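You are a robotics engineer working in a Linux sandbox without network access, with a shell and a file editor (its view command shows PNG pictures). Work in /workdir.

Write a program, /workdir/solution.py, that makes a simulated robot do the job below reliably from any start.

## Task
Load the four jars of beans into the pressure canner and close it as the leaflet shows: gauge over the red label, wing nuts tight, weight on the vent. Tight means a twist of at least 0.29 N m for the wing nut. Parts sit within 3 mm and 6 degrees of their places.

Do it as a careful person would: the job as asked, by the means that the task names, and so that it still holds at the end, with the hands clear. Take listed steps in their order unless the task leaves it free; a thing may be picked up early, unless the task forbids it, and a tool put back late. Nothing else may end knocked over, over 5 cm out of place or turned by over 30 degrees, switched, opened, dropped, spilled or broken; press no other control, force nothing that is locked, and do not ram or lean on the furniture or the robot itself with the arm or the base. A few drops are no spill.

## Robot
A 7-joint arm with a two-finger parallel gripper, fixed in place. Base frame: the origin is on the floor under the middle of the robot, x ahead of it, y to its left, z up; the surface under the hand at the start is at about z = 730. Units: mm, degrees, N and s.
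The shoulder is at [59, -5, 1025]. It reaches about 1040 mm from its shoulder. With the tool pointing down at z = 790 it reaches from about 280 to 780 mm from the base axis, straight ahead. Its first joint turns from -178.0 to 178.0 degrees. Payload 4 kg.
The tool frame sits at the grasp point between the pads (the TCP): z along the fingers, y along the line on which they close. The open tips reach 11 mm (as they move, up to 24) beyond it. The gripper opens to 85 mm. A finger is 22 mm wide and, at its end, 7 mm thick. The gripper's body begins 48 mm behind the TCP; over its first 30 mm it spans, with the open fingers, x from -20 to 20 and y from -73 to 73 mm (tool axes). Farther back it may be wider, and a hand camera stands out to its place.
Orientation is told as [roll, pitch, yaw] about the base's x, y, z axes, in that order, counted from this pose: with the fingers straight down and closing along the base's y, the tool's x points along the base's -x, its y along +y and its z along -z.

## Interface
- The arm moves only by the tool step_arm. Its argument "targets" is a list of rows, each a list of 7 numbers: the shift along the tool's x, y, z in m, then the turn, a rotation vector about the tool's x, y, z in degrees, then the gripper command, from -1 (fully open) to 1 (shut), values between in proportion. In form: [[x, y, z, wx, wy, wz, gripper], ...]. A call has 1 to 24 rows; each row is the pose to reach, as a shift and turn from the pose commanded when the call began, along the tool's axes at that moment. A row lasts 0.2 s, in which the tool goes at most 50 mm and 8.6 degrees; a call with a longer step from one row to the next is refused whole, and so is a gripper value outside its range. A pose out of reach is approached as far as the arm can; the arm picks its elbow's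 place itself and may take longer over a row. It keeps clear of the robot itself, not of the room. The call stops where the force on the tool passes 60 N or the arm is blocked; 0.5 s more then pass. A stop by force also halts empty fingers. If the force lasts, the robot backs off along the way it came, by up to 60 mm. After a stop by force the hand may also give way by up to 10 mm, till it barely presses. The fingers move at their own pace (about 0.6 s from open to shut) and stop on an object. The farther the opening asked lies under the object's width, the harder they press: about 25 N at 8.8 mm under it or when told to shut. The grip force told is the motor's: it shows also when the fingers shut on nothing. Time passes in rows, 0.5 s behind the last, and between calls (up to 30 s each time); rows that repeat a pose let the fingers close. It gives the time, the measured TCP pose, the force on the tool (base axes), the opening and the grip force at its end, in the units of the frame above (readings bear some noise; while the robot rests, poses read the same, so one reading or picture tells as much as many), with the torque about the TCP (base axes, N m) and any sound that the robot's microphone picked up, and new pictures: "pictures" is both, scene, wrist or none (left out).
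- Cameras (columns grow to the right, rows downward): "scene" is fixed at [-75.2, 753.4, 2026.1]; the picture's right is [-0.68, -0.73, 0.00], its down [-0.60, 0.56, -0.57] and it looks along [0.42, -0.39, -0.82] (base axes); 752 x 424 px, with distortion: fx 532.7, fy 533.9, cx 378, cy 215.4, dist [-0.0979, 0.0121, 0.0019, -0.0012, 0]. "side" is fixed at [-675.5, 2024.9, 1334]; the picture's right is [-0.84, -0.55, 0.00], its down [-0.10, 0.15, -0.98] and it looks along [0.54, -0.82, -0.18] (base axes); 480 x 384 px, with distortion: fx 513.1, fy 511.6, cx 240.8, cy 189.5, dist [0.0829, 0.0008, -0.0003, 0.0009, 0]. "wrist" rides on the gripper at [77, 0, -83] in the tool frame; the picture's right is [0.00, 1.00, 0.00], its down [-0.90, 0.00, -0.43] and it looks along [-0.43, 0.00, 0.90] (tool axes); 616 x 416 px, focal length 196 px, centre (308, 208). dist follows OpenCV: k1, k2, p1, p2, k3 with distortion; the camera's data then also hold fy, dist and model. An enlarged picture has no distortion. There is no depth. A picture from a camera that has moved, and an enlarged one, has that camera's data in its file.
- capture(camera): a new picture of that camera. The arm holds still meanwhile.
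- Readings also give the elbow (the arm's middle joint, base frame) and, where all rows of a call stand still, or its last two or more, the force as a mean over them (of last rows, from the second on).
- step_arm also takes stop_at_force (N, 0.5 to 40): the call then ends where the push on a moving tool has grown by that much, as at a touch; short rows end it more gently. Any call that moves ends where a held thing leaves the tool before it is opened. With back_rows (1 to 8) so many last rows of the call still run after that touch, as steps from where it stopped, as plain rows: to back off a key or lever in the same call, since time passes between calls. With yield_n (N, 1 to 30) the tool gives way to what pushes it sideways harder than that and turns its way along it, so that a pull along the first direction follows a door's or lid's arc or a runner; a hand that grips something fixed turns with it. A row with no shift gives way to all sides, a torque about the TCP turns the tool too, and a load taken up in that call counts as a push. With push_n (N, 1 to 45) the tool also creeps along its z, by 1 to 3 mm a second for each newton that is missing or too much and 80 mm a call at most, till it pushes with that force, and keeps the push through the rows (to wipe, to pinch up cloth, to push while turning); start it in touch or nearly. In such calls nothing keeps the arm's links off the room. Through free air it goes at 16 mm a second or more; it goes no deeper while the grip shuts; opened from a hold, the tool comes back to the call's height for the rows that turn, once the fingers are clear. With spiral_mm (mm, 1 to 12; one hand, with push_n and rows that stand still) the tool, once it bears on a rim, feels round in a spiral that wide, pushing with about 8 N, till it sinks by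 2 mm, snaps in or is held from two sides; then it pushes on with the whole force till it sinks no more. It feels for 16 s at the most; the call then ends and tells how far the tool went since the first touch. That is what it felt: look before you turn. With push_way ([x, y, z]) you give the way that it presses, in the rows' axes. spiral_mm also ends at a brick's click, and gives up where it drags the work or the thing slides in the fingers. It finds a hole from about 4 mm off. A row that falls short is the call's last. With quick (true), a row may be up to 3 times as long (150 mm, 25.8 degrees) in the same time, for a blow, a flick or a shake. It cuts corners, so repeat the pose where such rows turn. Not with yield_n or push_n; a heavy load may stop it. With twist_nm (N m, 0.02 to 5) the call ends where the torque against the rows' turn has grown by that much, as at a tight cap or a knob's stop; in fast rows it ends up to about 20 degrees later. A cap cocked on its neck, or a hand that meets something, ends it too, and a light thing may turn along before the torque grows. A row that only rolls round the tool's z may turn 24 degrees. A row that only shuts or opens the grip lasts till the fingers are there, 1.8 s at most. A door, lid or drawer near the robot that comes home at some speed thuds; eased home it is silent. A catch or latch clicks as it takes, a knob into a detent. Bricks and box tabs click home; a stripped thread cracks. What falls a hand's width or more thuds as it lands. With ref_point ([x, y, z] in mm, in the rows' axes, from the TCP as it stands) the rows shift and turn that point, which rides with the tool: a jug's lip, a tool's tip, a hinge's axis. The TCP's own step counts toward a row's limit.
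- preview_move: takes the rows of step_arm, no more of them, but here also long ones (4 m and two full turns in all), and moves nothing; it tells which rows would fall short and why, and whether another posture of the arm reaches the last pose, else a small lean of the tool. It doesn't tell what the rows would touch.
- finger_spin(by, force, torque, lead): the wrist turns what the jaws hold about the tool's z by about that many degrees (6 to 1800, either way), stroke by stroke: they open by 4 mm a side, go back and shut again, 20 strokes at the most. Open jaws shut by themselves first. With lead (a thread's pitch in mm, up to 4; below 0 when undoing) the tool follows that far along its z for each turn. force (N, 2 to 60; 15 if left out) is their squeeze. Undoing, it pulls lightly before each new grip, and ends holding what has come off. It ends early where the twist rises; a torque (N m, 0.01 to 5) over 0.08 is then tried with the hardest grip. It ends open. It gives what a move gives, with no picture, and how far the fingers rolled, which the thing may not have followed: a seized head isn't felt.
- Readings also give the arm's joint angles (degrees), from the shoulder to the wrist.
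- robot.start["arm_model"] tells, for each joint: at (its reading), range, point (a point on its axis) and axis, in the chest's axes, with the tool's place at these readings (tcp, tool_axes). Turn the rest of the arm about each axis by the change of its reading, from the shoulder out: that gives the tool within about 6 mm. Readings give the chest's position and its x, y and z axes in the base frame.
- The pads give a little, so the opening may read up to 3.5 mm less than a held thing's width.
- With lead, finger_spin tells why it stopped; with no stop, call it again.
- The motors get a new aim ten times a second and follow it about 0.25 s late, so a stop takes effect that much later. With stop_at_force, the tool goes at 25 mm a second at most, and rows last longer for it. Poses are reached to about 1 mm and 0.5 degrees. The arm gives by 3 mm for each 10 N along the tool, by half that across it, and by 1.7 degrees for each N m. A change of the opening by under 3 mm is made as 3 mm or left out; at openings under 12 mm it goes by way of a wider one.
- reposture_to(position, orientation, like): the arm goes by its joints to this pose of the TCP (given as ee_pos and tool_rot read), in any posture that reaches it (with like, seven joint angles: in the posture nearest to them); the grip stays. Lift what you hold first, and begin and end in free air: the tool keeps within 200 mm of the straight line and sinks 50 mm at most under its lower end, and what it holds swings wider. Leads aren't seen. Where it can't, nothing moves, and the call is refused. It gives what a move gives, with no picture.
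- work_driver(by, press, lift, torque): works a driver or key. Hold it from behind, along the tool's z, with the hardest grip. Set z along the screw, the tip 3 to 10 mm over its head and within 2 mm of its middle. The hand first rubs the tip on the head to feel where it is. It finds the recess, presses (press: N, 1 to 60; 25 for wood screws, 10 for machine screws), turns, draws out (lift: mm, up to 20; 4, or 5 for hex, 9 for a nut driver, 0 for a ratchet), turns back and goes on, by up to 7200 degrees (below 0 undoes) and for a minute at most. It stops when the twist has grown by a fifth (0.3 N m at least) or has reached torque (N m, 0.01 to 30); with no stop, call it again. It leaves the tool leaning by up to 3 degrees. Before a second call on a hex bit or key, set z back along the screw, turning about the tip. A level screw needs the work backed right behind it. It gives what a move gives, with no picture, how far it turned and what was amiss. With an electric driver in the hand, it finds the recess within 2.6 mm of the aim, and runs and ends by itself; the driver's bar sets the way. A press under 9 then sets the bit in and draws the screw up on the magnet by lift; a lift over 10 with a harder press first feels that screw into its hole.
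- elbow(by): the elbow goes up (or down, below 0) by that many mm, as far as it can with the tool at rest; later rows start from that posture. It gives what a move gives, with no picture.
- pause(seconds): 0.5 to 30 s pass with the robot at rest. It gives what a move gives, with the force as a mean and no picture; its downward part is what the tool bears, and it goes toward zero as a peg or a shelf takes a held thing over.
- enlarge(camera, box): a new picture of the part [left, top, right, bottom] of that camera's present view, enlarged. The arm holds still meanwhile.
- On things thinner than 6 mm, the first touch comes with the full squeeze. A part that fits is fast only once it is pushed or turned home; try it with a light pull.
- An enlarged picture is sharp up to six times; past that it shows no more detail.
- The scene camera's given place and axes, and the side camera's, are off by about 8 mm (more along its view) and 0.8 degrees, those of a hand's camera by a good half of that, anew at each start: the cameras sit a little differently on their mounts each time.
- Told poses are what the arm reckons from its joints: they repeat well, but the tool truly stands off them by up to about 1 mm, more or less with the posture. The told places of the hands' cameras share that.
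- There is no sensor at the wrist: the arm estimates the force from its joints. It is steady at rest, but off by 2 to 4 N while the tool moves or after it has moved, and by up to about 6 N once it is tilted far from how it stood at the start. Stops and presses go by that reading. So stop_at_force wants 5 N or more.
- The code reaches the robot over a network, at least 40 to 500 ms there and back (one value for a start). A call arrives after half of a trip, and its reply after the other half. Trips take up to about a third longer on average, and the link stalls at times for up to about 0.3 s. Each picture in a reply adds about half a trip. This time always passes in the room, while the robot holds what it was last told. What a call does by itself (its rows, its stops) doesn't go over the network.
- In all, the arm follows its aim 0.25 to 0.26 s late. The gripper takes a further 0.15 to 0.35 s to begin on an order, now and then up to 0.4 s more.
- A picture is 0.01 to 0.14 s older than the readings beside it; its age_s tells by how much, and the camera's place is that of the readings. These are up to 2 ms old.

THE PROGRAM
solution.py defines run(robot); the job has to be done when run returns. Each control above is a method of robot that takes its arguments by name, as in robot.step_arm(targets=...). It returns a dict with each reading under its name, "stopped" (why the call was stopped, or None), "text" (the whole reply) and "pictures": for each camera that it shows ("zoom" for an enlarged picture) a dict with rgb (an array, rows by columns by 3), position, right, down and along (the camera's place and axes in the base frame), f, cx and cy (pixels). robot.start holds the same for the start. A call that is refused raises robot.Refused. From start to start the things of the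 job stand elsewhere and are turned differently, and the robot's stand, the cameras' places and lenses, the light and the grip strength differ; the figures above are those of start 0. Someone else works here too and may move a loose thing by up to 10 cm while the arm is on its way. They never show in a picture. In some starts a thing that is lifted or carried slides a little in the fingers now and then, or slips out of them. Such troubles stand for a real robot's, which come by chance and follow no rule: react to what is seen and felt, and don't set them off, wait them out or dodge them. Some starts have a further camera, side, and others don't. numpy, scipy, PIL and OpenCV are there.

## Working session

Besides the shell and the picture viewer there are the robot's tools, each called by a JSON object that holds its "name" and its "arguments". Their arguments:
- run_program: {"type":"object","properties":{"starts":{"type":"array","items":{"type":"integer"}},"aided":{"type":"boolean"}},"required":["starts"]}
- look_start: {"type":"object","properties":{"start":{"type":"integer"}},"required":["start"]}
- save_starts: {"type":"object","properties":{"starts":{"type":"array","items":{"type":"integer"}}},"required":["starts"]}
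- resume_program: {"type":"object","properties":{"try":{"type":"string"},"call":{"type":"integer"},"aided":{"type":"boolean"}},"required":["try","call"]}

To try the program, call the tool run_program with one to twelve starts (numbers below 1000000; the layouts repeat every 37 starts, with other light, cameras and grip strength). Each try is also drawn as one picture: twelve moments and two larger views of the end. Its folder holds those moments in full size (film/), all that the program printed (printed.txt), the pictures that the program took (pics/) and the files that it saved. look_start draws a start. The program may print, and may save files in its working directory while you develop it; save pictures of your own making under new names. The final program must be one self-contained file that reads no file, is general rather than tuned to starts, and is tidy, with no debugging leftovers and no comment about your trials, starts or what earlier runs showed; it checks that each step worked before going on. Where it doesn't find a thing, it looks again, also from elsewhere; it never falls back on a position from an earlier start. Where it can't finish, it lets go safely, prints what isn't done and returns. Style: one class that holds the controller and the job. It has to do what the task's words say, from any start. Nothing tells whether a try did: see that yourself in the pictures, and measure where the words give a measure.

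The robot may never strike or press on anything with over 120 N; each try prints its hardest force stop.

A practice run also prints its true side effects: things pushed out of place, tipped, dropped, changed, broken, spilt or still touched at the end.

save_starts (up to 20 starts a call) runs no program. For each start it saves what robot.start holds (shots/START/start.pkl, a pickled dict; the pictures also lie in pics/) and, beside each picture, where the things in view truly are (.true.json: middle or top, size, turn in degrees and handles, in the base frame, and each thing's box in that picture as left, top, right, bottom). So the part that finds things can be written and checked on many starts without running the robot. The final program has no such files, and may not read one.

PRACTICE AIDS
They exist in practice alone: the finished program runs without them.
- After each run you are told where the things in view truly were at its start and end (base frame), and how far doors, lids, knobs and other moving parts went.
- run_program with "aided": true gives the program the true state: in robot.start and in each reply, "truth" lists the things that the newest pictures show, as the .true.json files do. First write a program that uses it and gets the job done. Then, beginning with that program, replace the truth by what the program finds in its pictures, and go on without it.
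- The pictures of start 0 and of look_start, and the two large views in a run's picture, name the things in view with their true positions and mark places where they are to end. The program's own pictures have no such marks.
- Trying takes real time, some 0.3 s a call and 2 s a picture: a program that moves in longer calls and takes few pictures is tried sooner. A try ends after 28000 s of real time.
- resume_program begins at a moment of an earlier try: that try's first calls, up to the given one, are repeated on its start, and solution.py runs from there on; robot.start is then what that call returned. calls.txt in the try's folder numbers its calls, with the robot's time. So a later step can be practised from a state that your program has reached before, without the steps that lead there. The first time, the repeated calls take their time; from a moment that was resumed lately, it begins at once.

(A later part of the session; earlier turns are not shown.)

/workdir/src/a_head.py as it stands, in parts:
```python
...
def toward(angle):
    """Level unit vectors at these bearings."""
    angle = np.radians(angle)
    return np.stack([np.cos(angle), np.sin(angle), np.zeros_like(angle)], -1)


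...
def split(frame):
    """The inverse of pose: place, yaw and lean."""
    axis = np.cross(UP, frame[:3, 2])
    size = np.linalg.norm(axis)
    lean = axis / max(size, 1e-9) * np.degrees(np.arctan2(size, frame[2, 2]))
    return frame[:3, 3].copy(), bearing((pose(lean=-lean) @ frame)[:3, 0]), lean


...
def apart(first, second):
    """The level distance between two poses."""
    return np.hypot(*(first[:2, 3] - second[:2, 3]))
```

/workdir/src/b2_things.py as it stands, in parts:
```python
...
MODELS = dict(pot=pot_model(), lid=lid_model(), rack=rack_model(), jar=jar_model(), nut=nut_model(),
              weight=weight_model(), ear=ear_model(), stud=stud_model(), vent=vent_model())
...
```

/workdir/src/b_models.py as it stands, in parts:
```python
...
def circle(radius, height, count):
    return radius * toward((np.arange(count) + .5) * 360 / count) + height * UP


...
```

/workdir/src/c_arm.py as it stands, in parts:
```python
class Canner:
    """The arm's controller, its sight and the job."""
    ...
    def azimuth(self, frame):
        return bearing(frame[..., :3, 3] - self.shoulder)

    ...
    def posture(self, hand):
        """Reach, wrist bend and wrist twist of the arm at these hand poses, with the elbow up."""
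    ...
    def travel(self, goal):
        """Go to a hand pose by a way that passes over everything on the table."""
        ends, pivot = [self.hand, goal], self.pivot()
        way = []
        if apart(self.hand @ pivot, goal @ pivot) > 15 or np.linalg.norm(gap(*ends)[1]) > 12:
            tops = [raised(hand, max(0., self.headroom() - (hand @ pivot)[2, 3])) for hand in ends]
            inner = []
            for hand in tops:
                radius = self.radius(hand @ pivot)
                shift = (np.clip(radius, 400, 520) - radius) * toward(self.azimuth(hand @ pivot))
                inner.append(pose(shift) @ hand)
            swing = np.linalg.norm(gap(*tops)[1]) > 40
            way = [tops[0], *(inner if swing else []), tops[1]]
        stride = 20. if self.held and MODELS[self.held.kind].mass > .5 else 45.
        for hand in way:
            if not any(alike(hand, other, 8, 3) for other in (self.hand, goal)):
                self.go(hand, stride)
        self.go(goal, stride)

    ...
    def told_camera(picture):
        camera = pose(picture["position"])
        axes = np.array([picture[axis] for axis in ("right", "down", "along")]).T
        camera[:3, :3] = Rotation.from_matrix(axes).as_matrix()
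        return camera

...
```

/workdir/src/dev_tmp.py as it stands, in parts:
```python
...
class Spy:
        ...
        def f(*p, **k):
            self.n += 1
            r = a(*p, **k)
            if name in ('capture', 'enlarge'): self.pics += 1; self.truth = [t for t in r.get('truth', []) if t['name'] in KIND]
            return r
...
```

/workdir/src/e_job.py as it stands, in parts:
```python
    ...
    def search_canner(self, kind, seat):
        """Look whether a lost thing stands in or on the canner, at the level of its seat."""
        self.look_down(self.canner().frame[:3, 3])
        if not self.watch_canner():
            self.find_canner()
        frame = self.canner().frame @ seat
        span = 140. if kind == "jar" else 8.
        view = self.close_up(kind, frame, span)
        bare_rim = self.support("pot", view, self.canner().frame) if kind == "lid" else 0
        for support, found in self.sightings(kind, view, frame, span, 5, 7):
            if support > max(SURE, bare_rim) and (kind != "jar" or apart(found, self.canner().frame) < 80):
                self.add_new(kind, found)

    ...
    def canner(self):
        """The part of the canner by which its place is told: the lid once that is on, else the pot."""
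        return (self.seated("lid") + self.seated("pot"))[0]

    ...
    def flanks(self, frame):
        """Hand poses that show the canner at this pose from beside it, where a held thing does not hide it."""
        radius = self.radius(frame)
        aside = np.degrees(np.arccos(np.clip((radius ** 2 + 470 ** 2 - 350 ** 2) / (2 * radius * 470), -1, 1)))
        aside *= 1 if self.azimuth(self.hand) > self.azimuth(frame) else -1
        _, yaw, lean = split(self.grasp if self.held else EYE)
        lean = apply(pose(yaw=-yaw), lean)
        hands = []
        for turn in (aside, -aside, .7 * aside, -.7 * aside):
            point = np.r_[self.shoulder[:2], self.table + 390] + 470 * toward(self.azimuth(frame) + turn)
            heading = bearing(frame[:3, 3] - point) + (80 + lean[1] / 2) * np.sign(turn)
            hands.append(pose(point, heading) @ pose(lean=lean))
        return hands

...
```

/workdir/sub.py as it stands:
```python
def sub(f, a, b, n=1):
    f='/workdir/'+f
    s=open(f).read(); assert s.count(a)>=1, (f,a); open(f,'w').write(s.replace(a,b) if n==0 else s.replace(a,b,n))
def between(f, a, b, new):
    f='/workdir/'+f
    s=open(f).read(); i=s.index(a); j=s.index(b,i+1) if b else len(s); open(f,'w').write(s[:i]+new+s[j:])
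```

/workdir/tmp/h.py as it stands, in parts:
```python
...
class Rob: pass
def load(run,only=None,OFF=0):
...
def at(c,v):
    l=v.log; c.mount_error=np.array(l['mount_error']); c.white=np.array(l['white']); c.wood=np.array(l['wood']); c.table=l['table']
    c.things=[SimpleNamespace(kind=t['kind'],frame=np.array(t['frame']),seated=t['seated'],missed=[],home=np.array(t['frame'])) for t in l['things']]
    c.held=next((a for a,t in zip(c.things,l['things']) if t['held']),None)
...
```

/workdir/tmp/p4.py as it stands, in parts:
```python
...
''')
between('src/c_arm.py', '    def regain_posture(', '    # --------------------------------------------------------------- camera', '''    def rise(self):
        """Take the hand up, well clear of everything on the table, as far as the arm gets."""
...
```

{"name": "run_program", "arguments": {"starts": [91,92,93,94,95,96,97,98,99,111,112,113], "aided": true}}

```text
start 91: the program ran to its end; ended at 1674 s after 813 calls; force stops 0; side effects: none; picture: runs/059_start91/film.png
truly, at the start (base frame, mm): canner pot middle [470.0, 433.0, 813.0], turned -50.0 degrees; jar rack middle [284.0, 658.0, 792.0], turned -53.0 degrees; bean jar middle [82.0, 726.0, 782.0], turned -115.0 degrees; bean jar middle [90.0, 550.0, 782.0], turned -24.0 degrees; bean jar middle [158.0, 466.0, 782.0], turned -143.0 degrees; bean jar middle [234.0, 384.0, 782.0], turned -71.0 degrees; canner lid middle [712.0, 236.0, 768.0], turned 45.0 degrees; vent weight middle [608.0, -17.0, 750.0], turned -18.0 degrees; wing nut middle [360.0, 232.0, 742.0], turned 109.0 degrees; wing nut middle [481.0, 134.0, 742.0], turned -99.0 degrees; wing nut middle [620.0, 73.0, 742.0], turned -143.0 degrees
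truly, at the end (base frame, mm): canner pot middle [470.0, 433.0, 813.0], turned -50.0 degrees; jar rack middle [456.0, 422.0, 798.0], turned -51.0 degrees; bean jar middle [397.0, 427.0, 796.0], turned -40.0 degrees; bean jar middle [462.0, 481.0, 796.0], turned -24.0 degrees; bean jar middle [516.0, 416.0, 796.0], turned 125.0 degrees; bean jar middle [450.0, 361.0, 796.0], turned -122.0 degrees; canner lid middle [469.0, 433.0, 906.0], turned -51.0 degrees; vent weight middle [504.0, 461.0, 923.0], turned 22.0 degrees; wing nut middle [478.0, 290.0, 895.0], turned 14.0 degrees; wing nut middle [331.0, 468.0, 895.0], turned -145.0 degrees; wing nut middle [559.0, 506.0, 895.0], turned -163.0 degrees
DONE 1674.2

start 92: the program ran to its end; ended at 1634 s after 748 calls; force stops 0; side effects: none; picture: runs/059_start92/film.png
truly, at the start (base frame, mm): canner pot middle [482.0, 487.0, 813.0], turned -45.0 degrees; jar rack middle [278.0, 728.0, 792.0], turned -172.0 degrees; bean jar middle [67.0, 628.0, 782.0], turned -71.0 degrees; bean jar middle [147.0, 537.0, 782.0], turned -46.0 degrees; bean jar middle [229.0, 486.0, 782.0], turned 58.0 degrees; bean jar middle [336.0, 323.0, 782.0], turned -18.0 degrees; canner lid middle [773.0, 191.0, 768.0], turned 129.0 degrees; vent weight middle [590.0, 338.0, 750.0], turned -163.0 degrees; wing nut middle [510.0, 213.0, 742.0], turned 137.0 degrees; wing nut middle [535.0, 263.0, 742.0], turned -59.0 degrees; wing nut middle [451.0, 266.0, 742.0], turned -67.0 degrees
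truly, at the end (base frame, mm): canner pot middle [482.0, 488.0, 813.0], turned -45.0 degrees; jar rack middle [470.0, 475.0, 798.0], turned 135.0 degrees; bean jar middle [470.0, 414.0, 796.0], turned -77.0 degrees; bean jar middle [409.0, 476.0, 796.0], turned -130.0 degrees; bean jar middle [470.0, 534.0, 796.0], turned 74.0 degrees; bean jar middle [529.0, 475.0, 796.0], turned -69.0 degrees; canner lid middle [483.0, 487.0, 906.0], turned -45.0 degrees; vent weight middle [515.0, 519.0, 923.0], turned 154.0 degrees; wing nut middle [341.0, 510.0, 895.0], turned -140.0 degrees; wing nut middle [503.0, 346.0, 895.0], turned 9.0 degrees; wing nut middle [564.0, 568.0, 895.0], turned -149.0 degrees; leaflet middle [536.0, 842.0, 863.0], turned -47.0 degrees
DONE 1633.9

start 93: the program ran to its end; ended at 1499 s after 725 calls; force stops 0; side effects: none; picture: runs/059_start93/film.png
truly, at the start (base frame, mm): canner pot middle [574.0, 478.0, 813.0], turned -42.0 degrees; jar rack middle [372.0, 693.0, 792.0], turned -24.0 degrees; bean jar middle [153.0, 642.0, 782.0], turned 31.0 degrees; bean jar middle [219.0, 551.0, 782.0], turned -39.0 degrees; bean jar middle [296.0, 507.0, 782.0], turned -23.0 degrees; bean jar middle [317.0, 392.0, 782.0], turned -175.0 degrees; canner lid middle [814.0, 254.0, 768.0], turned -157.0 degrees; vent weight middle [615.0, 145.0, 750.0], turned 76.0 degrees; wing nut middle [471.0, 286.0, 742.0], turned -5.0 degrees; wing nut middle [679.0, 69.0, 742.0], turned -1.0 degrees; wing nut middle [742.0, -1.0, 742.0], turned 66.0 degrees
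truly, at the end (base frame, mm): canner pot middle [574.0, 478.0, 813.0], turned -43.0 degrees; jar rack middle [562.0, 466.0, 798.0], turned -43.0 degrees; bean jar middle [502.0, 462.0, 796.0], turned -41.0 degrees; bean jar middle [565.0, 406.0, 796.0], turned -11.0 degrees; bean jar middle [560.0, 525.0, 796.0], turned -3.0 degrees; bean jar middle [622.0, 468.0, 796.0], turned 128.0 degrees; canner lid middle [574.0, 479.0, 906.0], turned -42.0 degrees; vent weight middle [604.0, 513.0, 923.0], turned 110.0 degrees; wing nut middle [602.0, 338.0, 895.0], turned 13.0 degrees; wing nut middle [432.0, 494.0, 895.0], turned 24.0 degrees; wing nut middle [652.0, 563.0, 895.0], turned 26.0 degrees
DONE 1498.7

start 94: the program ran to its end; ended at 1538 s after 711 calls; force stops 0; side effects: none; picture: runs/059_start94/film.png
truly, at the start (base frame, mm): canner pot middle [500.0, 403.0, 813.0], turned -47.0 degrees; jar rack middle [313.0, 598.0, 792.0], turned -51.0 degrees; bean jar middle [86.0, 606.0, 782.0], turned 117.0 degrees; bean jar middle [180.0, 490.0, 782.0], turned -28.0 degrees; bean jar middle [259.0, 363.0, 782.0], turned 79.0 degrees; bean jar middle [329.0, 241.0, 782.0], turned 127.0 degrees; canner lid middle [727.0, 169.0, 768.0], turned -42.0 degrees; vent weight middle [685.0, -63.0, 750.0], turned -103.0 degrees; wing nut middle [467.0, 187.0, 742.0], turned 18.0 degrees; wing nut middle [512.0, 90.0, 742.0], turned 17.0 degrees; wing nut middle [627.0, -21.0, 742.0], turned -91.0 degrees
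truly, at the end (base frame, mm): canner pot middle [500.0, 403.0, 813.0], turned -47.0 degrees; jar rack middle [487.0, 391.0, 798.0], turned -47.0 degrees; bean jar middle [490.0, 450.0, 796.0], turned 119.0 degrees; bean jar middle [547.0, 389.0, 796.0], turned -98.0 degrees; bean jar middle [426.0, 392.0, 796.0], turned 18.0 degrees; bean jar middle [485.0, 332.0, 796.0], turned 175.0 degrees; canner lid middle [500.0, 402.0, 906.0], turned -47.0 degrees; vent weight middle [533.0, 433.0, 923.0], turned -60.0 degrees; wing nut middle [517.0, 261.0, 895.0], turned 9.0 degrees; wing nut middle [585.0, 481.0, 895.0], turned 22.0 degrees; wing nut middle [360.0, 430.0, 895.0], turned 38.0 degrees; leaflet middle [488.0, 814.0, 863.0], turned -44.0 degrees
DONE 1537.4

start 95: the program ran to its end; ended at 2086 s after 1000 calls; force stops 0; side effects: none; picture: runs/059_start95/film.png
truly, at the start (base frame, mm): canner pot middle [654.0, 70.0, 813.0], turned -89.0 degrees; jar rack middle [652.0, 389.0, 792.0], turned -106.0 degrees; bean jar middle [475.0, 509.0, 782.0], turned -76.0 degrees; bean jar middle [470.0, 403.0, 782.0], turned -125.0 degrees; bean jar middle [480.0, 261.0, 782.0], turned 86.0 degrees; bean jar middle [429.0, 139.0, 782.0], turned -82.0 degrees; canner lid middle [634.0, -221.0, 768.0], turned -91.0 degrees; vent weight middle [462.0, -244.0, 750.0], turned -133.0 degrees; wing nut middle [454.0, -116.0, 742.0], turned -53.0 degrees; wing nut middle [494.0, -394.0, 742.0], turned -159.0 degrees; wing nut middle [427.0, -321.0, 742.0], turned -144.0 degrees
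truly, at the end (base frame, mm): canner pot middle [655.0, 80.0, 813.0], turned -90.0 degrees; jar rack middle [638.0, 80.0, 798.0], turned -90.0 degrees; bean jar middle [594.0, 38.0, 796.0], turned -90.0 degrees; bean jar middle [595.0, 124.0, 796.0], turned 154.0 degrees; bean jar middle [680.0, 123.0, 796.0], turned 102.0 degrees; bean jar middle [679.0, 38.0, 796.0], turned -147.0 degrees; canner lid middle [655.0, 81.0, 906.0], turned -91.0 degrees; vent weight middle [700.0, 80.0, 923.0], turned -95.0 degrees; wing nut middle [571.0, 196.0, 895.0], turned -11.0 degrees; wing nut middle [770.0, 80.0, 895.0], turned 153.0 degrees; wing nut middle [571.0, -35.0, 895.0], turned -25.0 degrees
DONE 2085.8

start 96: the program ran to its end; ended at 1762 s after 810 calls; force stops 0; side effects: none; picture: runs/059_start96/film.png
truly, at the start (base frame, mm): canner pot middle [492.0, 386.0, 813.0], turned -45.0 degrees; jar rack middle [324.0, 600.0, 792.0], turned -42.0 degrees; bean jar middle [148.0, 650.0, 782.0], turned -48.0 degrees; bean jar middle [147.0, 529.0, 782.0], turned -35.0 degrees; bean jar middle [237.0, 441.0, 782.0], turned -40.0 degrees; bean jar middle [390.0, 232.0, 782.0], turned 106.0 degrees; canner lid middle [858.0, 261.0, 768.0], turned -17.0 degrees; vent weight middle [731.0, -9.0, 750.0], turned 32.0 degrees; wing nut middle [531.0, 35.0, 742.0], turned 142.0 degrees; wing nut middle [473.0, 149.0, 742.0], turned -110.0 degrees; wing nut middle [639.0, 113.0, 742.0], turned -162.0 degrees
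truly, at the end (base frame, mm): canner pot middle [492.0, 386.0, 813.0], turned -45.0 degrees; jar rack middle [479.0, 373.0, 798.0], turned -45.0 degrees; bean jar middle [478.0, 313.0, 796.0], turned -33.0 degrees; bean jar middle [479.0, 433.0, 796.0], turned -25.0 degrees; bean jar middle [538.0, 372.0, 796.0], turned -110.0 degrees; bean jar middle [418.0, 373.0, 796.0], turned -165.0 degrees; canner lid middle [491.0, 386.0, 906.0], turned -45.0 degrees; vent weight middle [523.0, 416.0, 923.0], turned 77.0 degrees; wing nut middle [351.0, 408.0, 895.0], turned -136.0 degrees; wing nut middle [513.0, 245.0, 895.0], turned 5.0 degrees; wing nut middle [574.0, 467.0, 895.0], turned -152.0 degrees
DONE 1761.8

start 97: the program ran to its end; ended at 1688 s after 740 calls; force stops 0; side effects: none; picture: runs/059_start97/film.png
truly, at the start (base frame, mm): canner pot middle [533.0, 366.0, 813.0], turned -46.0 degrees; jar rack middle [339.0, 589.0, 792.0], turned 60.0 degrees; bean jar middle [104.0, 515.0, 782.0], turned 33.0 degrees; bean jar middle [165.0, 449.0, 782.0], turned -61.0 degrees; bean jar middle [255.0, 385.0, 782.0], turned -56.0 degrees; bean jar middle [276.0, 274.0, 782.0], turned -76.0 degrees; canner lid middle [874.0, 237.0, 768.0], turned -137.0 degrees; vent weight middle [603.0, 6.0, 750.0], turned 132.0 degrees; wing nut middle [556.0, 56.0, 742.0], turned -80.0 degrees; wing nut middle [583.0, 166.0, 742.0], turned -140.0 degrees; wing nut middle [741.0, 66.0, 742.0], turned -75.0 degrees
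truly, at the end (base frame, mm): canner pot middle [533.0, 366.0, 813.0], turned -46.0 degrees; jar rack middle [520.0, 354.0, 798.0], turned 44.0 degrees; bean jar middle [580.0, 353.0, 796.0], turned -48.0 degrees; bean jar middle [521.0, 413.0, 796.0], turned -55.0 degrees; bean jar middle [519.0, 294.0, 796.0], turned -24.0 degrees; bean jar middle [460.0, 355.0, 796.0], turned -116.0 degrees; canner lid middle [533.0, 365.0, 906.0], turned -46.0 degrees; vent weight middle [566.0, 396.0, 923.0], turned 163.0 degrees; wing nut middle [392.0, 391.0, 895.0], turned 23.0 degrees; wing nut middle [552.0, 224.0, 895.0], turned -24.0 degrees; wing nut middle [616.0, 446.0, 895.0], turned 21.0 degrees
DONE 1687.7

start 98: the program ran to its end; ended at 1555 s after 719 calls; force stops 0; side effects: none; picture: runs/059_start98/film.png
truly, at the start (base frame, mm): canner pot middle [433.0, 468.0, 813.0], turned -45.0 degrees; jar rack middle [276.0, 698.0, 792.0], turned -37.0 degrees; bean jar middle [6.0, 670.0, 782.0], turned 25.0 degrees; bean jar middle [79.0, 603.0, 782.0], turned -49.0 degrees; bean jar middle [202.0, 420.0, 782.0], turned 69.0 degrees; bean jar middle [157.0, 511.0, 782.0], turned 26.0 degrees; canner lid middle [655.0, 275.0, 768.0], turned -50.0 degrees; vent weight middle [576.0, 92.0, 750.0], turned 47.0 degrees; wing nut middle [308.0, 313.0, 742.0], turned -131.0 degrees; wing nut middle [393.0, 254.0, 742.0], turned -172.0 degrees; wing nut middle [492.0, 171.0, 742.0], turned 49.0 degrees
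truly, at the end (base frame, mm): canner pot middle [432.0, 468.0, 813.0], turned -45.0 degrees; jar rack middle [421.0, 456.0, 798.0], turned -45.0 degrees; bean jar middle [420.0, 396.0, 796.0], turned -33.0 degrees; bean jar middle [360.0, 456.0, 796.0], turned -142.0 degrees; bean jar middle [422.0, 515.0, 796.0], turned 82.0 degrees; bean jar middle [480.0, 455.0, 796.0], turned -60.0 degrees; canner lid middle [432.0, 467.0, 906.0], turned -45.0 degrees; vent weight middle [464.0, 498.0, 923.0], turned 79.0 degrees; wing nut middle [453.0, 326.0, 895.0], turned 113.0 degrees; wing nut middle [291.0, 490.0, 895.0], turned -141.0 degrees; wing nut middle [514.0, 548.0, 895.0], turned 26.0 degrees
DONE 1555.0

start 99: the program ran to its end; ended at 1597 s after 734 calls; force stops 0; side effects: none; picture: runs/059_start99/film.png
truly, at the start (base frame, mm): canner pot middle [595.0, 262.0, 813.0], turned -89.0 degrees; jar rack middle [597.0, 558.0, 792.0], turned 99.0 degrees; bean jar middle [380.0, 672.0, 782.0], turned -2.0 degrees; bean jar middle [400.0, 586.0, 782.0], turned -87.0 degrees; bean jar middle [392.0, 496.0, 782.0], turned -71.0 degrees; bean jar middle [410.0, 396.0, 782.0], turned -70.0 degrees; canner lid middle [695.0, -27.0, 768.0], turned -1.0 degrees; vent weight middle [400.0, 136.0, 750.0], turned 76.0 degrees; wing nut middle [393.0, 223.0, 742.0], turned 60.0 degrees; wing nut middle [472.0, 47.0, 742.0], turned 79.0 degrees; wing nut middle [481.0, -91.0, 742.0], turned -179.0 degrees
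truly, at the end (base frame, mm): canner pot middle [595.0, 262.0, 813.0], turned -89.0 degrees; jar rack middle [577.0, 261.0, 798.0], turned 91.0 degrees; bean jar middle [619.0, 304.0, 796.0], turned -17.0 degrees; bean jar middle [536.0, 219.0, 796.0], turned -156.0 degrees; bean jar middle [621.0, 219.0, 796.0], turned -174.0 degrees; bean jar middle [535.0, 304.0, 796.0], turned -155.0 degrees; canner lid middle [595.0, 262.0, 906.0], turned -89.0 degrees; vent weight middle [640.0, 263.0, 923.0], turned 44.0 degrees; wing nut middle [509.0, 375.0, 895.0], turned 24.0 degrees; wing nut middle [513.0, 145.0, 895.0], turned 176.0 degrees; wing nut middle [710.0, 264.0, 895.0], turned -179.0 degrees
DONE 1596.6

start 111: the program ran to its end; ended at 611 s after 341 calls; force stops 0; side effects: cn jar1 on the floor; picture: runs/059_start111/film.png
truly, at the start (base frame, mm): canner pot middle [577.0, 65.0, 813.0], turned -90.0 degrees; jar rack middle [585.0, 339.0, 792.0], turned -86.0 degrees; bean jar middle [437.0, 503.0, 782.0], turned 96.0 degrees; bean jar middle [399.0, 99.0, 782.0], turned -88.0 degrees; bean jar middle [387.0, 329.0, 782.0], turned 128.0 degrees; bean jar middle [388.0, 215.0, 782.0], turned 66.0 degrees; canner lid middle [616.0, -239.0, 768.0], turned -101.0 degrees; vent weight middle [375.0, -274.0, 750.0], turned -52.0 degrees; wing nut middle [414.0, -49.0, 742.0], turned 86.0 degrees; wing nut middle [353.0, -100.0, 742.0], turned -166.0 degrees; wing nut middle [421.0, -160.0, 742.0], turned 42.0 degrees
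truly, at the end (base frame, mm): canner pot middle [577.0, 65.0, 813.0], turned -90.0 degrees; jar rack middle [559.0, 65.0, 798.0], turned -91.0 degrees; bean jar middle [393.0, 516.0, 758.0], turned -172.0 degrees; bean jar middle [445.0, -42.0, 29.0], turned 85.0 degrees; bean jar middle [601.0, 22.0, 796.0], turned 36.0 degrees; bean jar middle [601.0, 107.0, 796.0], turned 81.0 degrees; canner lid middle [616.0, -239.0, 768.0], turned -101.0 degrees; vent weight middle [375.0, -274.0, 750.0], turned -52.0 degrees; wing nut middle [414.0, -49.0, 742.0], turned 86.0 degrees; wing nut middle [353.0, -100.0, 742.0], turned -166.0 degrees; wing nut middle [421.0, -160.0, 742.0], turned 42.0 degrees
FAILED  341 Not done: jars in the rack; lid on, gauge over the label; wing nuts tight; weight on the vent. Cause: the arm fell short of a pose 610.5

start 112: the program ran to its end; ended at 1622 s after 764 calls; force stops 0; side effects: none; picture: runs/059_start112/film.png
truly, at the start (base frame, mm): canner pot middle [505.0, 535.0, 813.0], turned -45.0 degrees; jar rack middle [297.0, 764.0, 792.0], turned -66.0 degrees; bean jar middle [145.0, 615.0, 782.0], turned 44.0 degrees; bean jar middle [240.0, 536.0, 782.0], turned -84.0 degrees; bean jar middle [413.0, 357.0, 782.0], turned 55.0 degrees; bean jar middle [327.0, 428.0, 782.0], turned -140.0 degrees; canner lid middle [738.0, 349.0, 768.0], turned -46.0 degrees; vent weight middle [660.0, 126.0, 750.0], turned -31.0 degrees; wing nut middle [478.0, 263.0, 742.0], turned -59.0 degrees; wing nut middle [560.0, 283.0, 742.0], turned -6.0 degrees; wing nut middle [613.0, 227.0, 742.0], turned 0.0 degrees
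truly, at the end (base frame, mm): canner pot middle [505.0, 535.0, 813.0], turned -45.0 degrees; jar rack middle [492.0, 523.0, 798.0], turned -45.0 degrees; bean jar middle [493.0, 461.0, 796.0], turned 65.0 degrees; bean jar middle [432.0, 522.0, 796.0], turned -163.0 degrees; bean jar middle [492.0, 582.0, 796.0], turned 101.0 degrees; bean jar middle [551.0, 523.0, 796.0], turned 162.0 degrees; canner lid middle [504.0, 534.0, 906.0], turned -45.0 degrees; vent weight middle [535.0, 567.0, 923.0], turned -4.0 degrees; wing nut middle [586.0, 617.0, 895.0], turned -170.0 degrees; wing nut middle [527.0, 394.0, 895.0], turned 22.0 degrees; wing nut middle [363.0, 556.0, 895.0], turned 36.0 degrees; leaflet middle [485.0, 947.0, 863.0], turned -40.0 degrees
DONE 1621.9

start 113: the program ran to its end; ended at 1774 s after 752 calls; force stops 0; side effects: none; picture: runs/059_start113/film.png
truly, at the start (base frame, mm): canner pot middle [558.0, 357.0, 813.0], turned -48.0 degrees; jar rack middle [368.0, 591.0, 792.0], turned -30.0 degrees; bean jar middle [100.0, 538.0, 782.0], turned -3.0 degrees; bean jar middle [425.0, 217.0, 782.0], turned -94.0 degrees; bean jar middle [245.0, 369.0, 782.0], turned -31.0 degrees; bean jar middle [306.0, 307.0, 782.0], turned -40.0 degrees; canner lid middle [867.0, 202.0, 768.0], turned 149.0 degrees; vent weight middle [746.0, -4.0, 750.0], turned 123.0 degrees; wing nut middle [629.0, 117.0, 742.0], turned -26.0 degrees; wing nut middle [653.0, -17.0, 742.0], turned 131.0 degrees; wing nut middle [602.0, 21.0, 742.0], turned 50.0 degrees
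truly, at the end (base frame, mm): canner pot middle [558.0, 357.0, 813.0], turned -48.0 degrees; jar rack middle [545.0, 345.0, 798.0], turned -47.0 degrees; bean jar middle [542.0, 286.0, 796.0], turned -1.0 degrees; bean jar middle [484.0, 347.0, 796.0], turned -17.0 degrees; bean jar middle [547.0, 404.0, 796.0], turned 4.0 degrees; bean jar middle [605.0, 343.0, 796.0], turned -87.0 degrees; canner lid middle [558.0, 356.0, 906.0], turned -48.0 degrees; vent weight middle [592.0, 386.0, 923.0], turned 171.0 degrees; wing nut middle [643.0, 434.0, 895.0], turned 14.0 degrees; wing nut middle [418.0, 386.0, 895.0], turned -161.0 degrees; wing nut middle [572.0, 215.0, 895.0], turned 2.0 degrees
DONE 1773.7
```

```bash
cd /workdir; awk '$1>=100' runs/059_start111/dev.txt | grep -v "lying\|held jar 0.[6-9]" | cut -c1-200 | head -60; echo; grep -H -E "MISHAP|MISSED|LOST|TURN|FOUND|SOUND|not seen|false stop|fork stopped|NUT|RECONFIRM|PUT BACK" runs/059_*/dev.txt | grep -v start111 | cut -c1-170 | sed 's/runs.059_//;s/.dev.txt//' | head -70
```

```text
 109 seat jar 0 [ 0.5  0.3 -0.4] [0.  0.2 0.1] [-3.3, -0.9, 5.2]
 112   measure jar 0.75 [ 0.4 -0.2  0. ] [ 0.  0. -0.] true[-1.2 -0.2  0.4] tilt 0/0
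 112 placed jar [ 0.4 -0.2  0. ] [ 0.  0. -0.]
 112 plan jar 2.9 45 [ 5.7 -5.7  0. ] [387.9 328.  729.6] [4.0, 36.1, -6.7, 84.8, -1.4, 52.8, 36.3]
 121   measure jar 0.73 [0.  0.2 0. ] [0. 0. 0.] true[-1.8  0.   0.4] tilt 0/0
 123   hold jar 0.71 [0.2 1.  0. ] [0. 0. 0.] true[-1.1  0.   0.4] tilt 0/0
 140 seat jar 0 [ 0.4  0.8 -0.2] [ 0.1  0.1 -0.1] [-1.8, 0.3, 4.6]
 143   measure jar 0.73 [0.1 0.5 0. ] [0. 0. 0.] true[-1.   0.3  0.4] tilt 0/0
 143 placed jar [0.1 0.5 0. ] [0. 0. 0.]
 143 plan jar 3.1 45 [-5.7  5.7  0. ] [437.4 501.6 729.6] [17.5, 35.9, 18.2, 86.4, -4.6, 53.9, -46.2]
 152 LOST jar
 158 plan jar 3.0 45 [-5.7  5.7  0. ] [392.9 433.6 729.6] [45.0, 23.2, -12.3, 72.3, 6.0, 64.3, -4.0]
 166   measure jar 0.77 [-0.   0.1  0. ] [ 0.  0. -0.] true[-1.5 -0.6  0.4] tilt 0/0
 168   hold jar 0.77 [-0.3  0.2  0. ] [ 0.  0. -0.] true[-1.2  0.2  0.4] tilt 0/0
 171   STOP 313.5 stopped in row 4: the held thing left the tool; the commanded pose is now the measured one
 171 MISHAP the jar slipped [394.1 436.  962. ] stopped in row 4: the held thing left the tool; the commanded pose is now the measured one
 172 EMPTY 0.0
 179 FOUND jar [398.3 463.  758.2] -174.63036682387403 [-89.6  -8.4   0. ] true[-0.4  1.2 -0.2] tilt 91/90
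 179 plan jar 5.0 135 [-5.7 -5.7  0. ] [398.5  98.2 729.6] [42.2, 12.2, -13.1, 87.5, 3.9, 59.9, -3.3]
 189   measure jar 0.73 [-0.2  0.1  0. ] [0. 0. 0.] true[ 1.2 -0.4  0.4] tilt 0/0
 191   hold jar 0.77 [ 0.2 -0.3  0. ] [0. 0. 0.] true[ 1.  -0.1  0.4] tilt 0/0
 194   STOP 350.6 stopped in row 6: the held thing left the tool; the commanded pose is now the measured one
 194   SOUND 350.6 heard: thud
 194 MISHAP the jar slipped [ 396.8  100.5 1031.2] stopped in row 6: the held thing left the tool; the commanded pose is now the measured one
 195   SOUND 351.9 heard: thud, thud
 195 EMPTY 0.0
 335 MISHAP the arm fell short of a pose [ -59.8  349.6 1094.1] None
 335 posture [9.0, 15.6, -115.2, 105.9, 21.5, 61.6, -20.8]
 337 MISHAP the arm fell short of a pose [ -59.8  349.6 1094.1] None
 337 posture [9.1, 15.6, -115.2, 105.9, 21.5, 61.6, -20.8]
 339 MISHAP the arm fell short of a pose [ -59.8  349.6 1094.1] None
 339 posture [9.1, 15.6, -115.2, 105.9, 21.5, 61.6, -20.8]
 341 MISHAP the arm fell short of a pose [ -59.8  349.6 1094.1] None
 341 Traceback (most recent call last):
  File "solution.py", line 540, in straighten
    self.note(self.robot.reposture_to(
              ~~~~~~~~~~~~~~~~~~~~~~~^
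        position=hand[:3, 3].tolist(), orientation=turn.tolist(), like=like))
        ^^^^^^^^^^^^^^^^^^^^^^^^^^^^^^^^^^^^^^^^^^^^^^^^^^^^^^^^^^^^^^^^^^^^
  File "solution.py", line 1706, in f
    r = a(*p, **k)
           ~~~~~~~~~~~~^^
Refused: it found no way there; nothing moved
During handling of the above exception, another exception occurred:
Traceback (most recent call last):
  File "solution.py", line 1686, in work
    steps[0][1]()
    ~~~~~~~~~~~^^
  File "solution.py", line 1666, in load_jars
    self.persist(self.bring, "jar", ring_seat)
    ~~~~~~~~~~~~^^^^^^^^^^^^^^^^^^^^^^^^^^^^^^
  File "solution.py", line 1651, in persist
    raise mishap
  File "solution.py", line 1646, in persist
    return action(*arguments)
  File "solution.py", line 1542, in bring

start112: 280 MISHAP the nut slipped [484.7 259.1 795.6] None
start112: 281 PUT BACK 7.9
start91:  90 MISHAP the rack was not seen on its seat [456.5 419.3 914.9] None
start91:  95 FOUND rack [456.2 418.6 733.3] 81.17309013887102 [0. 0. 0.] true[-0.2  1.4  2.7] tilt 0/0
start91: 198 MISSED jar [-4.5 -1.  23.4]
start91: 753 false stop [ 0.5  0.  -0.2  0.5 -0.1  0.2] [1.8, -0.2, 1.1]
start91: 775 MISHAP the weight slid in the fingers [609.9 -17.5 799.6] None
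start91: 776 PUT BACK 31.4
start95: 565   SOUND 1171.2 heard: thud
start95: 565 MISHAP the nut slipped [ 533.9  -49.9 1015.7] stopped in row 11: the held thing left the tool; the commanded pose is now the measured one
start95: 590 FOUND nut [623.1 -89.  741.5] 135.1065361947454 [-81.6  37.9   0. ] true[ 0.8 -0.9 -0.5] tilt 90/90
start95: 590 TURN nut 118.8 47.0 False [625.1 -84.7 755. ] -114.89346380525463 [ 36.3 -16.8   0. ] [572.9 385.  755. ] -60.000000000000036 [34.6 20.  -0.
start95: 604 MISSED nut [-3.4  2.6  8.5]
start95: 605 TURN nut 126.2 47.0 False [624.5 -86.3 755. ] -115.48606816834652 [ 36.1 -17.2   0. ] [572.9 385.  755. ] -59.99999999999999 [34.6 20.  -0. 
start95: 615 MISSED nut [-4.4  4.2  8.6]
start95: 616 TURN nut 124.3 47.0 False [628.3 -83.8 755.4] -111.54346784023346 [ 32.6 -12.9   0. ] [572.1 386.4 755.4] -60.00000000000005 [30.3 17.5 -0. 
start95: 629 MISSED nut [-3.6  4.7  9.5]
start95: 630 TURN nut 189.8 47.0 False [633.8 -79.  755.6] -107.11052864811987 [28.7 -8.8  0. ] [571.3 387.7 755.6] -60.000000000000036 [26. 15. -0.]
start95: 639 MISSED nut [-38.8  -2.   66.6]
start95: 640 TURN nut 255.6 47.0 False [638.7 -74.2 755.6] -102.22798954356257 [24.4 -5.3  0. ] [570.5 389.1 755.6] -60.00000000000006 [21.7 12.5 -0. ]
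start95: 648 MISSED nut [-37.7  -1.4  80.5]
start95: 649 TURN nut 266.3 47.0 False [638.8 -74.4 755.6] -102.285022942228 [24.4 -5.3  0. ] [570.5 389.1 755.6] -60.00000000000001 [21.7 12.5 -0. ]
start95: 657 MISSED nut [-37.7  -1.3  81.1]
start95: 658 TURN nut 278.4 47.0 False [639.  -74.3 755.6] -102.08013063368753 [24.4 -5.2  0. ] [570.5 389.1 755.6] -60.00000000000005 [21.7 12.5 -0. ]
start95: 666 MISSED nut [-37.5  -1.2  81.2]
start95: 667 TURN nut 289.6 47.0 False [639.1 -74.  755.6] -102.13374847873138 [24.4 -5.3  0. ] [570.5 389.1 755.6] -60.00000000000002 [21.7 12.5 -0. ]
start95: 674 MISSED nut [-37.9  -0.9  81.7]
start95: 675 TURN nut 293.1 47.0 False [639.  -74.3 755.6] -102.02803087292219 [24.5 -5.2  0. ] [570.5 389.1 755.6] -60.000000000000036 [21.7 12.5 -0. ]
start95: 683 MISSED nut [-36.6  -1.8  79.9]
start95: 684 TURN nut 302.3 47.0 False [639.  -74.5 755.6] -102.15881149132916 [24.4 -5.3  0. ] [570.5 389.1 755.6] -59.99999999999997 [21.7 12.5 -0. ]
start95: 691 MISSED nut [-36.2  -1.8  79.9]
start95: 692 TURN nut 315.2 47.0 False [639.1 -74.1 755.6] -102.26949058976754 [24.4 -5.3  0. ] [570.5 389.1 755.6] -59.999999999999986 [21.7 12.5 -0. ]
start95: 701 MISSED nut [-37.2  -1.8  80.5]
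start95: 702 TURN nut 317.4 47.0 False [637.7 -80.6 754.4] 77.83634305395259 [44.  -9.5  0. ] [566.3 396.4 754.4] -59.99999999999999 [-39.  -22.5   0. ]
start95: 717 MISSED nut [ 5.8 -3.7  8.3]
start95: 718 TURN nut 318.7 47.0 False [639.4 -73.7 755.6] -101.27120567442485 [24.5 -4.9  0. ] [570.5 389.1 755.6] -60.000000000000036 [21.7 12.5 -0. ]
start95: 732 MISSED nut [-30.4  -1.4  67.6]
start95: 733 TURN nut 333.4 47.0 False [640.3 -81.  754.4] 81.82893378262774 [44.5 -6.4  0. ] [566.3 396.4 754.4] -59.99999999999999 [-39.  -22.5   0. ]
start95: 750 MISSED nut [ 5.8 -3.6  8.7]
start95: 751 MISHAP the nut could not be taken [641.9 -79.8 889.9] None
start95: 752 TURN nut 337.7 47.0 False [641.7 -72.6 755.5] -97.07585215004337 [19.8 -2.5  0. ] [ 569.9 -240.4  755.5] 80.0 [-19.7   3.5   0. ]
start95: 764 MISSED nut [-29.6  -0.2  80.6]
start95: 765 TURN nut 347.1 47.0 False [642.3 -72.9 755.5] -95.63024689890152 [19.9 -2.   0. ] [ 569.9 -240.4  755.5] 80.00000000000003 [-19.7   3.5   0.
start95: 772 MISSED nut [-29.5   0.2  81.2]
start95: 773 TURN nut 344.1 47.0 False [641.9 -72.6 755.5] -95.7041157469597 [19.9 -2.   0. ] [ 569.9 -240.4  755.5] 80.00000000000003 [-19.7   3.5   0. 
start95: 797 TURN nut 20.8 47.0 True [ 566.8 -258.1  754.4] 79.99999999999999 [44.3 -7.8  0. ] [ 546.4 -191.1  758.4] -60.00000000000001 [39.  22.5 -0. ]
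start96: 271 MISSED lid [-0.4  0.1  0.3]
start99:  65 LOST rack
```

View /workdir/runs/059_start111/film.png

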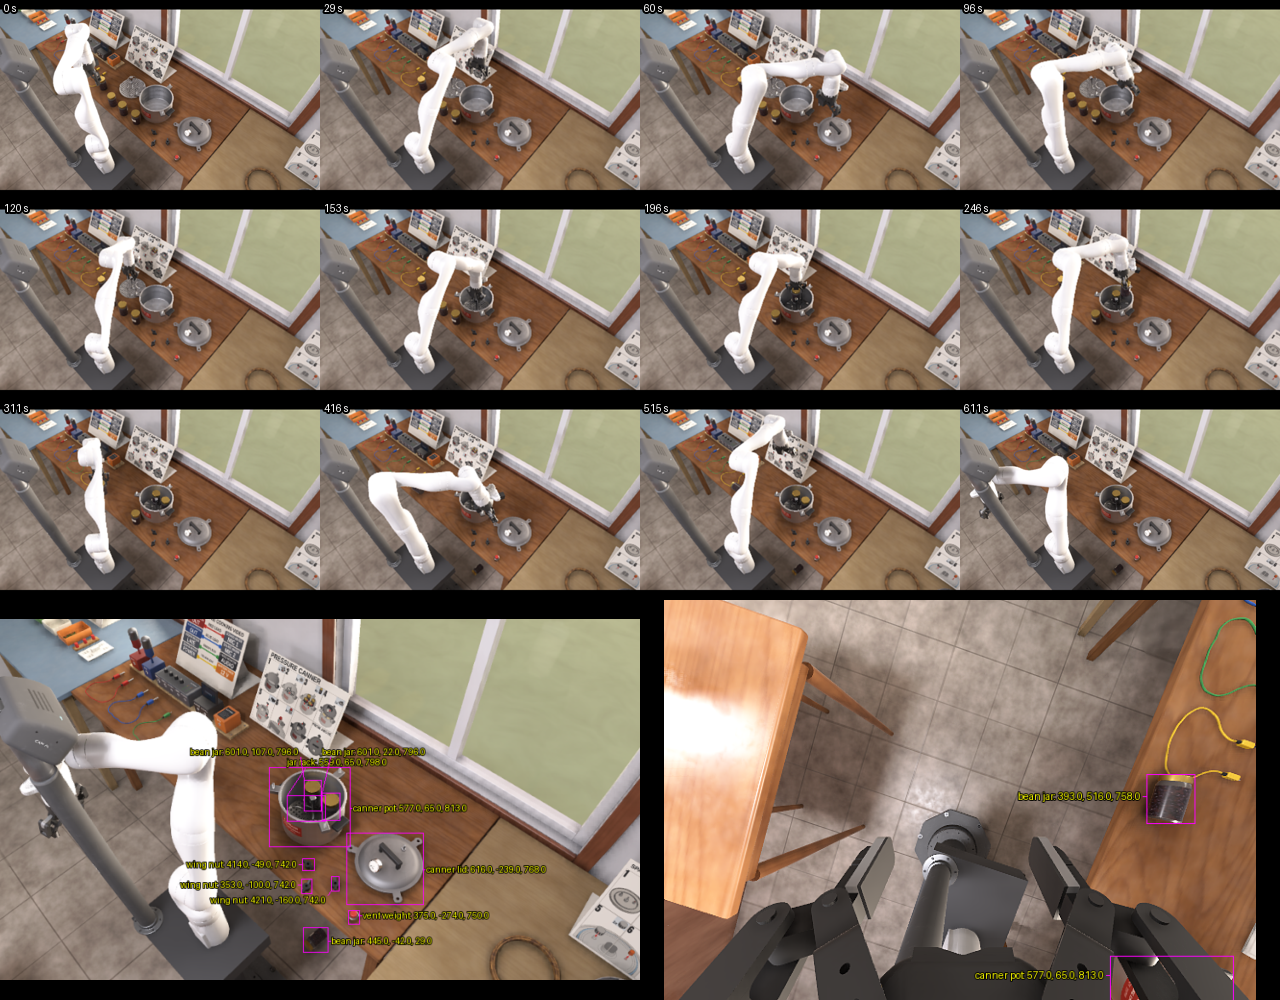

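```bash
cd /workdir/tmp; cat > paths.py <<'E'
from h import *
import collections
def hands(run):
    log=json.load(open(run+'/log.json'))
    files=[f for f in sorted(glob.glob(run+'/pics/*.json'),key=lambda f:int(os.path.basename(f).split('_')[0])) if not os.path.basename(f).startswith('000') and 'true' not in f]
    return log,[files[len(files)-log[-1]['total']+l['pic']-1] for l in log]
R=collections.defaultdict(list)
for run in sorted(glob.glob('/workdir/runs/05[279]_start*')):
    s=int(run.split('start')[-1]); r=Rob(); r.start=pickle.load(open(f'/workdir/shots/{s%37 if s%37<20 else 0}/start.pkl','rb'))
    c=Canner(r); log,files=hands(run); c.mount=np.array(log[0]['mount'])
    first=next(e for e in log if len(e['things'])==11)['things']
    border=cv2.convexHull(np.float32(np.vstack([np.array(t['frame'])[:2,3]+circle(MODELS[t['kind']].extent,0,12)[:,:2] for t in first])))
    H=[c.told_camera(json.load(open(f)))@np.linalg.inv(c.mount) for f in files]
    for i in range(len(log)-1):
        h=[t for t in log[i]['things'] if t['held']]; h2=[t for t in log[i+1]['things'] if t['held']]
        if not h or not h2 or apart(H[i],H[i+1])<60 or 'stand_up' in log[i]['tag']: continue
        at(c,SimpleNamespace(log=log[i])); c.held.tipped=False; c.hand=H[i]; c.grasp=np.linalg.inv(c.held.frame)@H[i]
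        P=[]
        def follow(path,**k):
            P.extend(path); c.hand=path[-1]; return True
        c.follow=follow; c.check_hold=lambda:None
        c.travel(H[i+1])
        F=[p@np.linalg.inv(c.grasp) for p in P]
        d=[cv2.pointPolygonTest(border,tuple(map(float,f[:2,3])),True) for f in F]
        reach,bend,twist=c.posture(np.array(P))
        R[c.held.kind].append((min(d),max(np.linalg.norm(split(f)[2]) for f in F),reach.min(),reach.max(),bend.min(),bend.max(),abs(twist).max(),len(P)))
for k,v in R.items():
    v=np.array(v); print(k,len(v),'outside: %.2f'%(v[:,0]<10).mean(),'depth',np.percentile(v[:,0],[0,10,25,50]).round(),'tilt',np.percentile(v[:,1],[50,90,100]).round(),'reach',v[:,2].min().round(),v[:,3].max().round(),'bend',v[:,4].min().round(),v[:,5].max().round(),'twist',v[:,6].max().round(),'rows',v[:,7].mean().round())
E
python3 paths.py
```

```text
rack 64 outside: 0.48 depth [-71. -23.  -8.  11.] tilt [0. 7. 8.] reach 512.0 726.0 bend 54.0 106.0 twist 43.0 rows 15.0
jar 118 outside: 0.08 depth [-32.  14.  53.  55.] tilt [0. 5. 8.] reach 367.0 726.0 bend 29.0 111.0 twist 139.0 rows 25.0
lid 57 outside: 0.42 depth [-55. -23. -14.  30.] tilt [0. 4. 9.] reach 520.0 726.0 bend 56.0 102.0 twist 116.0 rows 39.0
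nut 81 outside: 0.04 depth [-23.  43.  44.  56.] tilt [0. 0. 3.] reach 343.0 725.0 bend 25.0 102.0 twist 141.0 rows 28.0
weight 28 outside: 0.07 depth [-10.  13.  38.  43.] tilt [0. 4. 6.] reach 381.0 726.0 bend 26.0 104.0 twist 124.0 rows 26.0
```

```bash
cd /workdir; python3 - <<'E'
from sub import *
sub('src/c_arm.py','''                shift = (np.clip(radius, 400, 520) - radius) * toward(self.azimuth(hand @ pivot))
''','''                shift = (np.clip(radius, 400, 620 if self.held else 520) - radius) * toward(self.azimuth(hand @ pivot))
''')
E
cd tmp; python3 paths.py; sed -i 's/620 if self.held/900 if self.held/' ../src/c_arm.py; python3 paths.py
cat > fl.py <<'E'
exec(open('paths.py').read().split('R=coll')[0])
import collections
for RAD in (470,520,550,580):
  R=collections.defaultdict(list)
  exec(SRC.replace('470 ** 2','%d ** 2'%RAD).replace('radius * 470','radius * %d'%RAD).replace('+ 470 * toward','+ %d * toward'%RAD))
  for run in sorted(glob.glob('/workdir/runs/05[279]_start*')):
    s=int(run.split('start')[-1]); r=Rob(); r.start=pickle.load(open(f'/workdir/shots/{s%37 if s%37<20 else 0}/start.pkl','rb'))
    c=Canner(r); log,files=hands(run); c.mount=np.array(log[0]['mount'])
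    first=next(e for e in log if len(e['things'])==11)['things']
    border=cv2.convexHull(np.float32(np.vstack([np.array(t['frame'])[:2,3]+circle(MODELS[t['kind']].extent,0,12)[:,:2] for t in first])))
    for i in range(len(log)-1):
        h=[t for t in log[i]['things'] if t['held']]
        if not h or 'find_canner' in log[i]['tag'] or 'find_canner' not in log[i+1]['tag']: continue
        at(c,SimpleNamespace(log=log[i])); c.hand=c.told_camera(json.load(open(files[i])))@np.linalg.inv(c.mount); c.grasp=np.linalg.inv(c.held.frame)@c.hand
        p=c.flanks(c.canner().frame)[0]; f=p@np.linalg.inv(c.grasp)
        R[c.held.kind].append((cv2.pointPolygonTest(border,tuple(map(float,f[:2,3])),True),*c.posture(p)))
  for k,v in R.items():
    v=np.array(v); print(RAD,k,len(v),'depth',np.percentile(v[:,0],[0,10,25,50]).round(),'reach',np.percentile(v[:,1],[50,90,100]).round(),'bend',v[:,2].max().round())
E
python3 fl.py
```

```text
rack 64 outside: 0.48 depth [-71. -23.  -8.  11.] tilt [0. 7. 8.] reach 512.0 726.0 bend 54.0 106.0 twist 43.0 rows 15.0
jar 118 outside: 0.00 depth [25. 52. 53. 56.] tilt [0. 5. 8.] reach 367.0 726.0 bend 29.0 111.0 twist 137.0 rows 23.0
lid 57 outside: 0.42 depth [-55. -23. -13.  30.] tilt [0. 4. 9.] reach 531.0 726.0 bend 56.0 102.0 twist 116.0 rows 36.0
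nut 81 outside: 0.00 depth [41. 43. 45. 58.] tilt [0. 0. 3.] reach 343.0 725.0 bend 25.0 102.0 twist 141.0 rows 27.0
weight 28 outside: 0.00 depth [34. 42. 43. 43.] tilt [0. 4. 6.] reach 381.0 726.0 bend 26.0 104.0 twist 124.0 rows 25.0
rack 64 outside: 0.48 depth [-71. -23.  -8.  11.] tilt [0. 7. 8.] reach 512.0 726.0 bend 54.0 106.0 twist 43.0 rows 15.0
jar 118 outside: 0.00 depth [48. 53. 54. 56.] tilt [0. 5. 8.] reach 367.0 726.0 bend 29.0 112.0 twist 137.0 rows 23.0
lid 57 outside: 0.42 depth [-55. -23. -13.  30.] tilt [0. 4. 9.] reach 531.0 726.0 bend 56.0 102.0 twist 116.0 rows 35.0
nut 81 outside: 0.00 depth [41. 43. 45. 58.] tilt [0. 0. 3.] reach 343.0 725.0 bend 25.0 102.0 twist 141.0 rows 27.0
weight 28 outside: 0.00 depth [42. 42. 43. 43.] tilt [0. 4. 6.] reach 381.0 726.0 bend 26.0 104.0 twist 124.0 rows 25.0
470 rack 32 depth [-71. -25. -13.   9.] reach [612. 621. 622.] bend 93.0
470 lid 29 depth [-55. -23. -15.  30.] reach [602. 620. 622.] bend 93.0
520 rack 32 depth [-42.   4.  23.  51.] reach [651. 659. 660.] bend 98.0
520 lid 29 depth [-33.  11.  19.  59.] reach [640. 659. 661.] bend 98.0
550 rack 32 depth [-22.  22.  47.  75.] reach [675. 683. 684.] bend 102.0
550 lid 29 depth [-16.  25.  37.  75.] reach [664. 683. 685.] bend 102.0
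580 rack 32 depth [ 0. 42. 72. 93.] reach [699. 708. 709.] bend 107.0
580 lid 29 depth [ 3. 45. 59. 94.] reach [688. 707. 709.] bend 108.0
```

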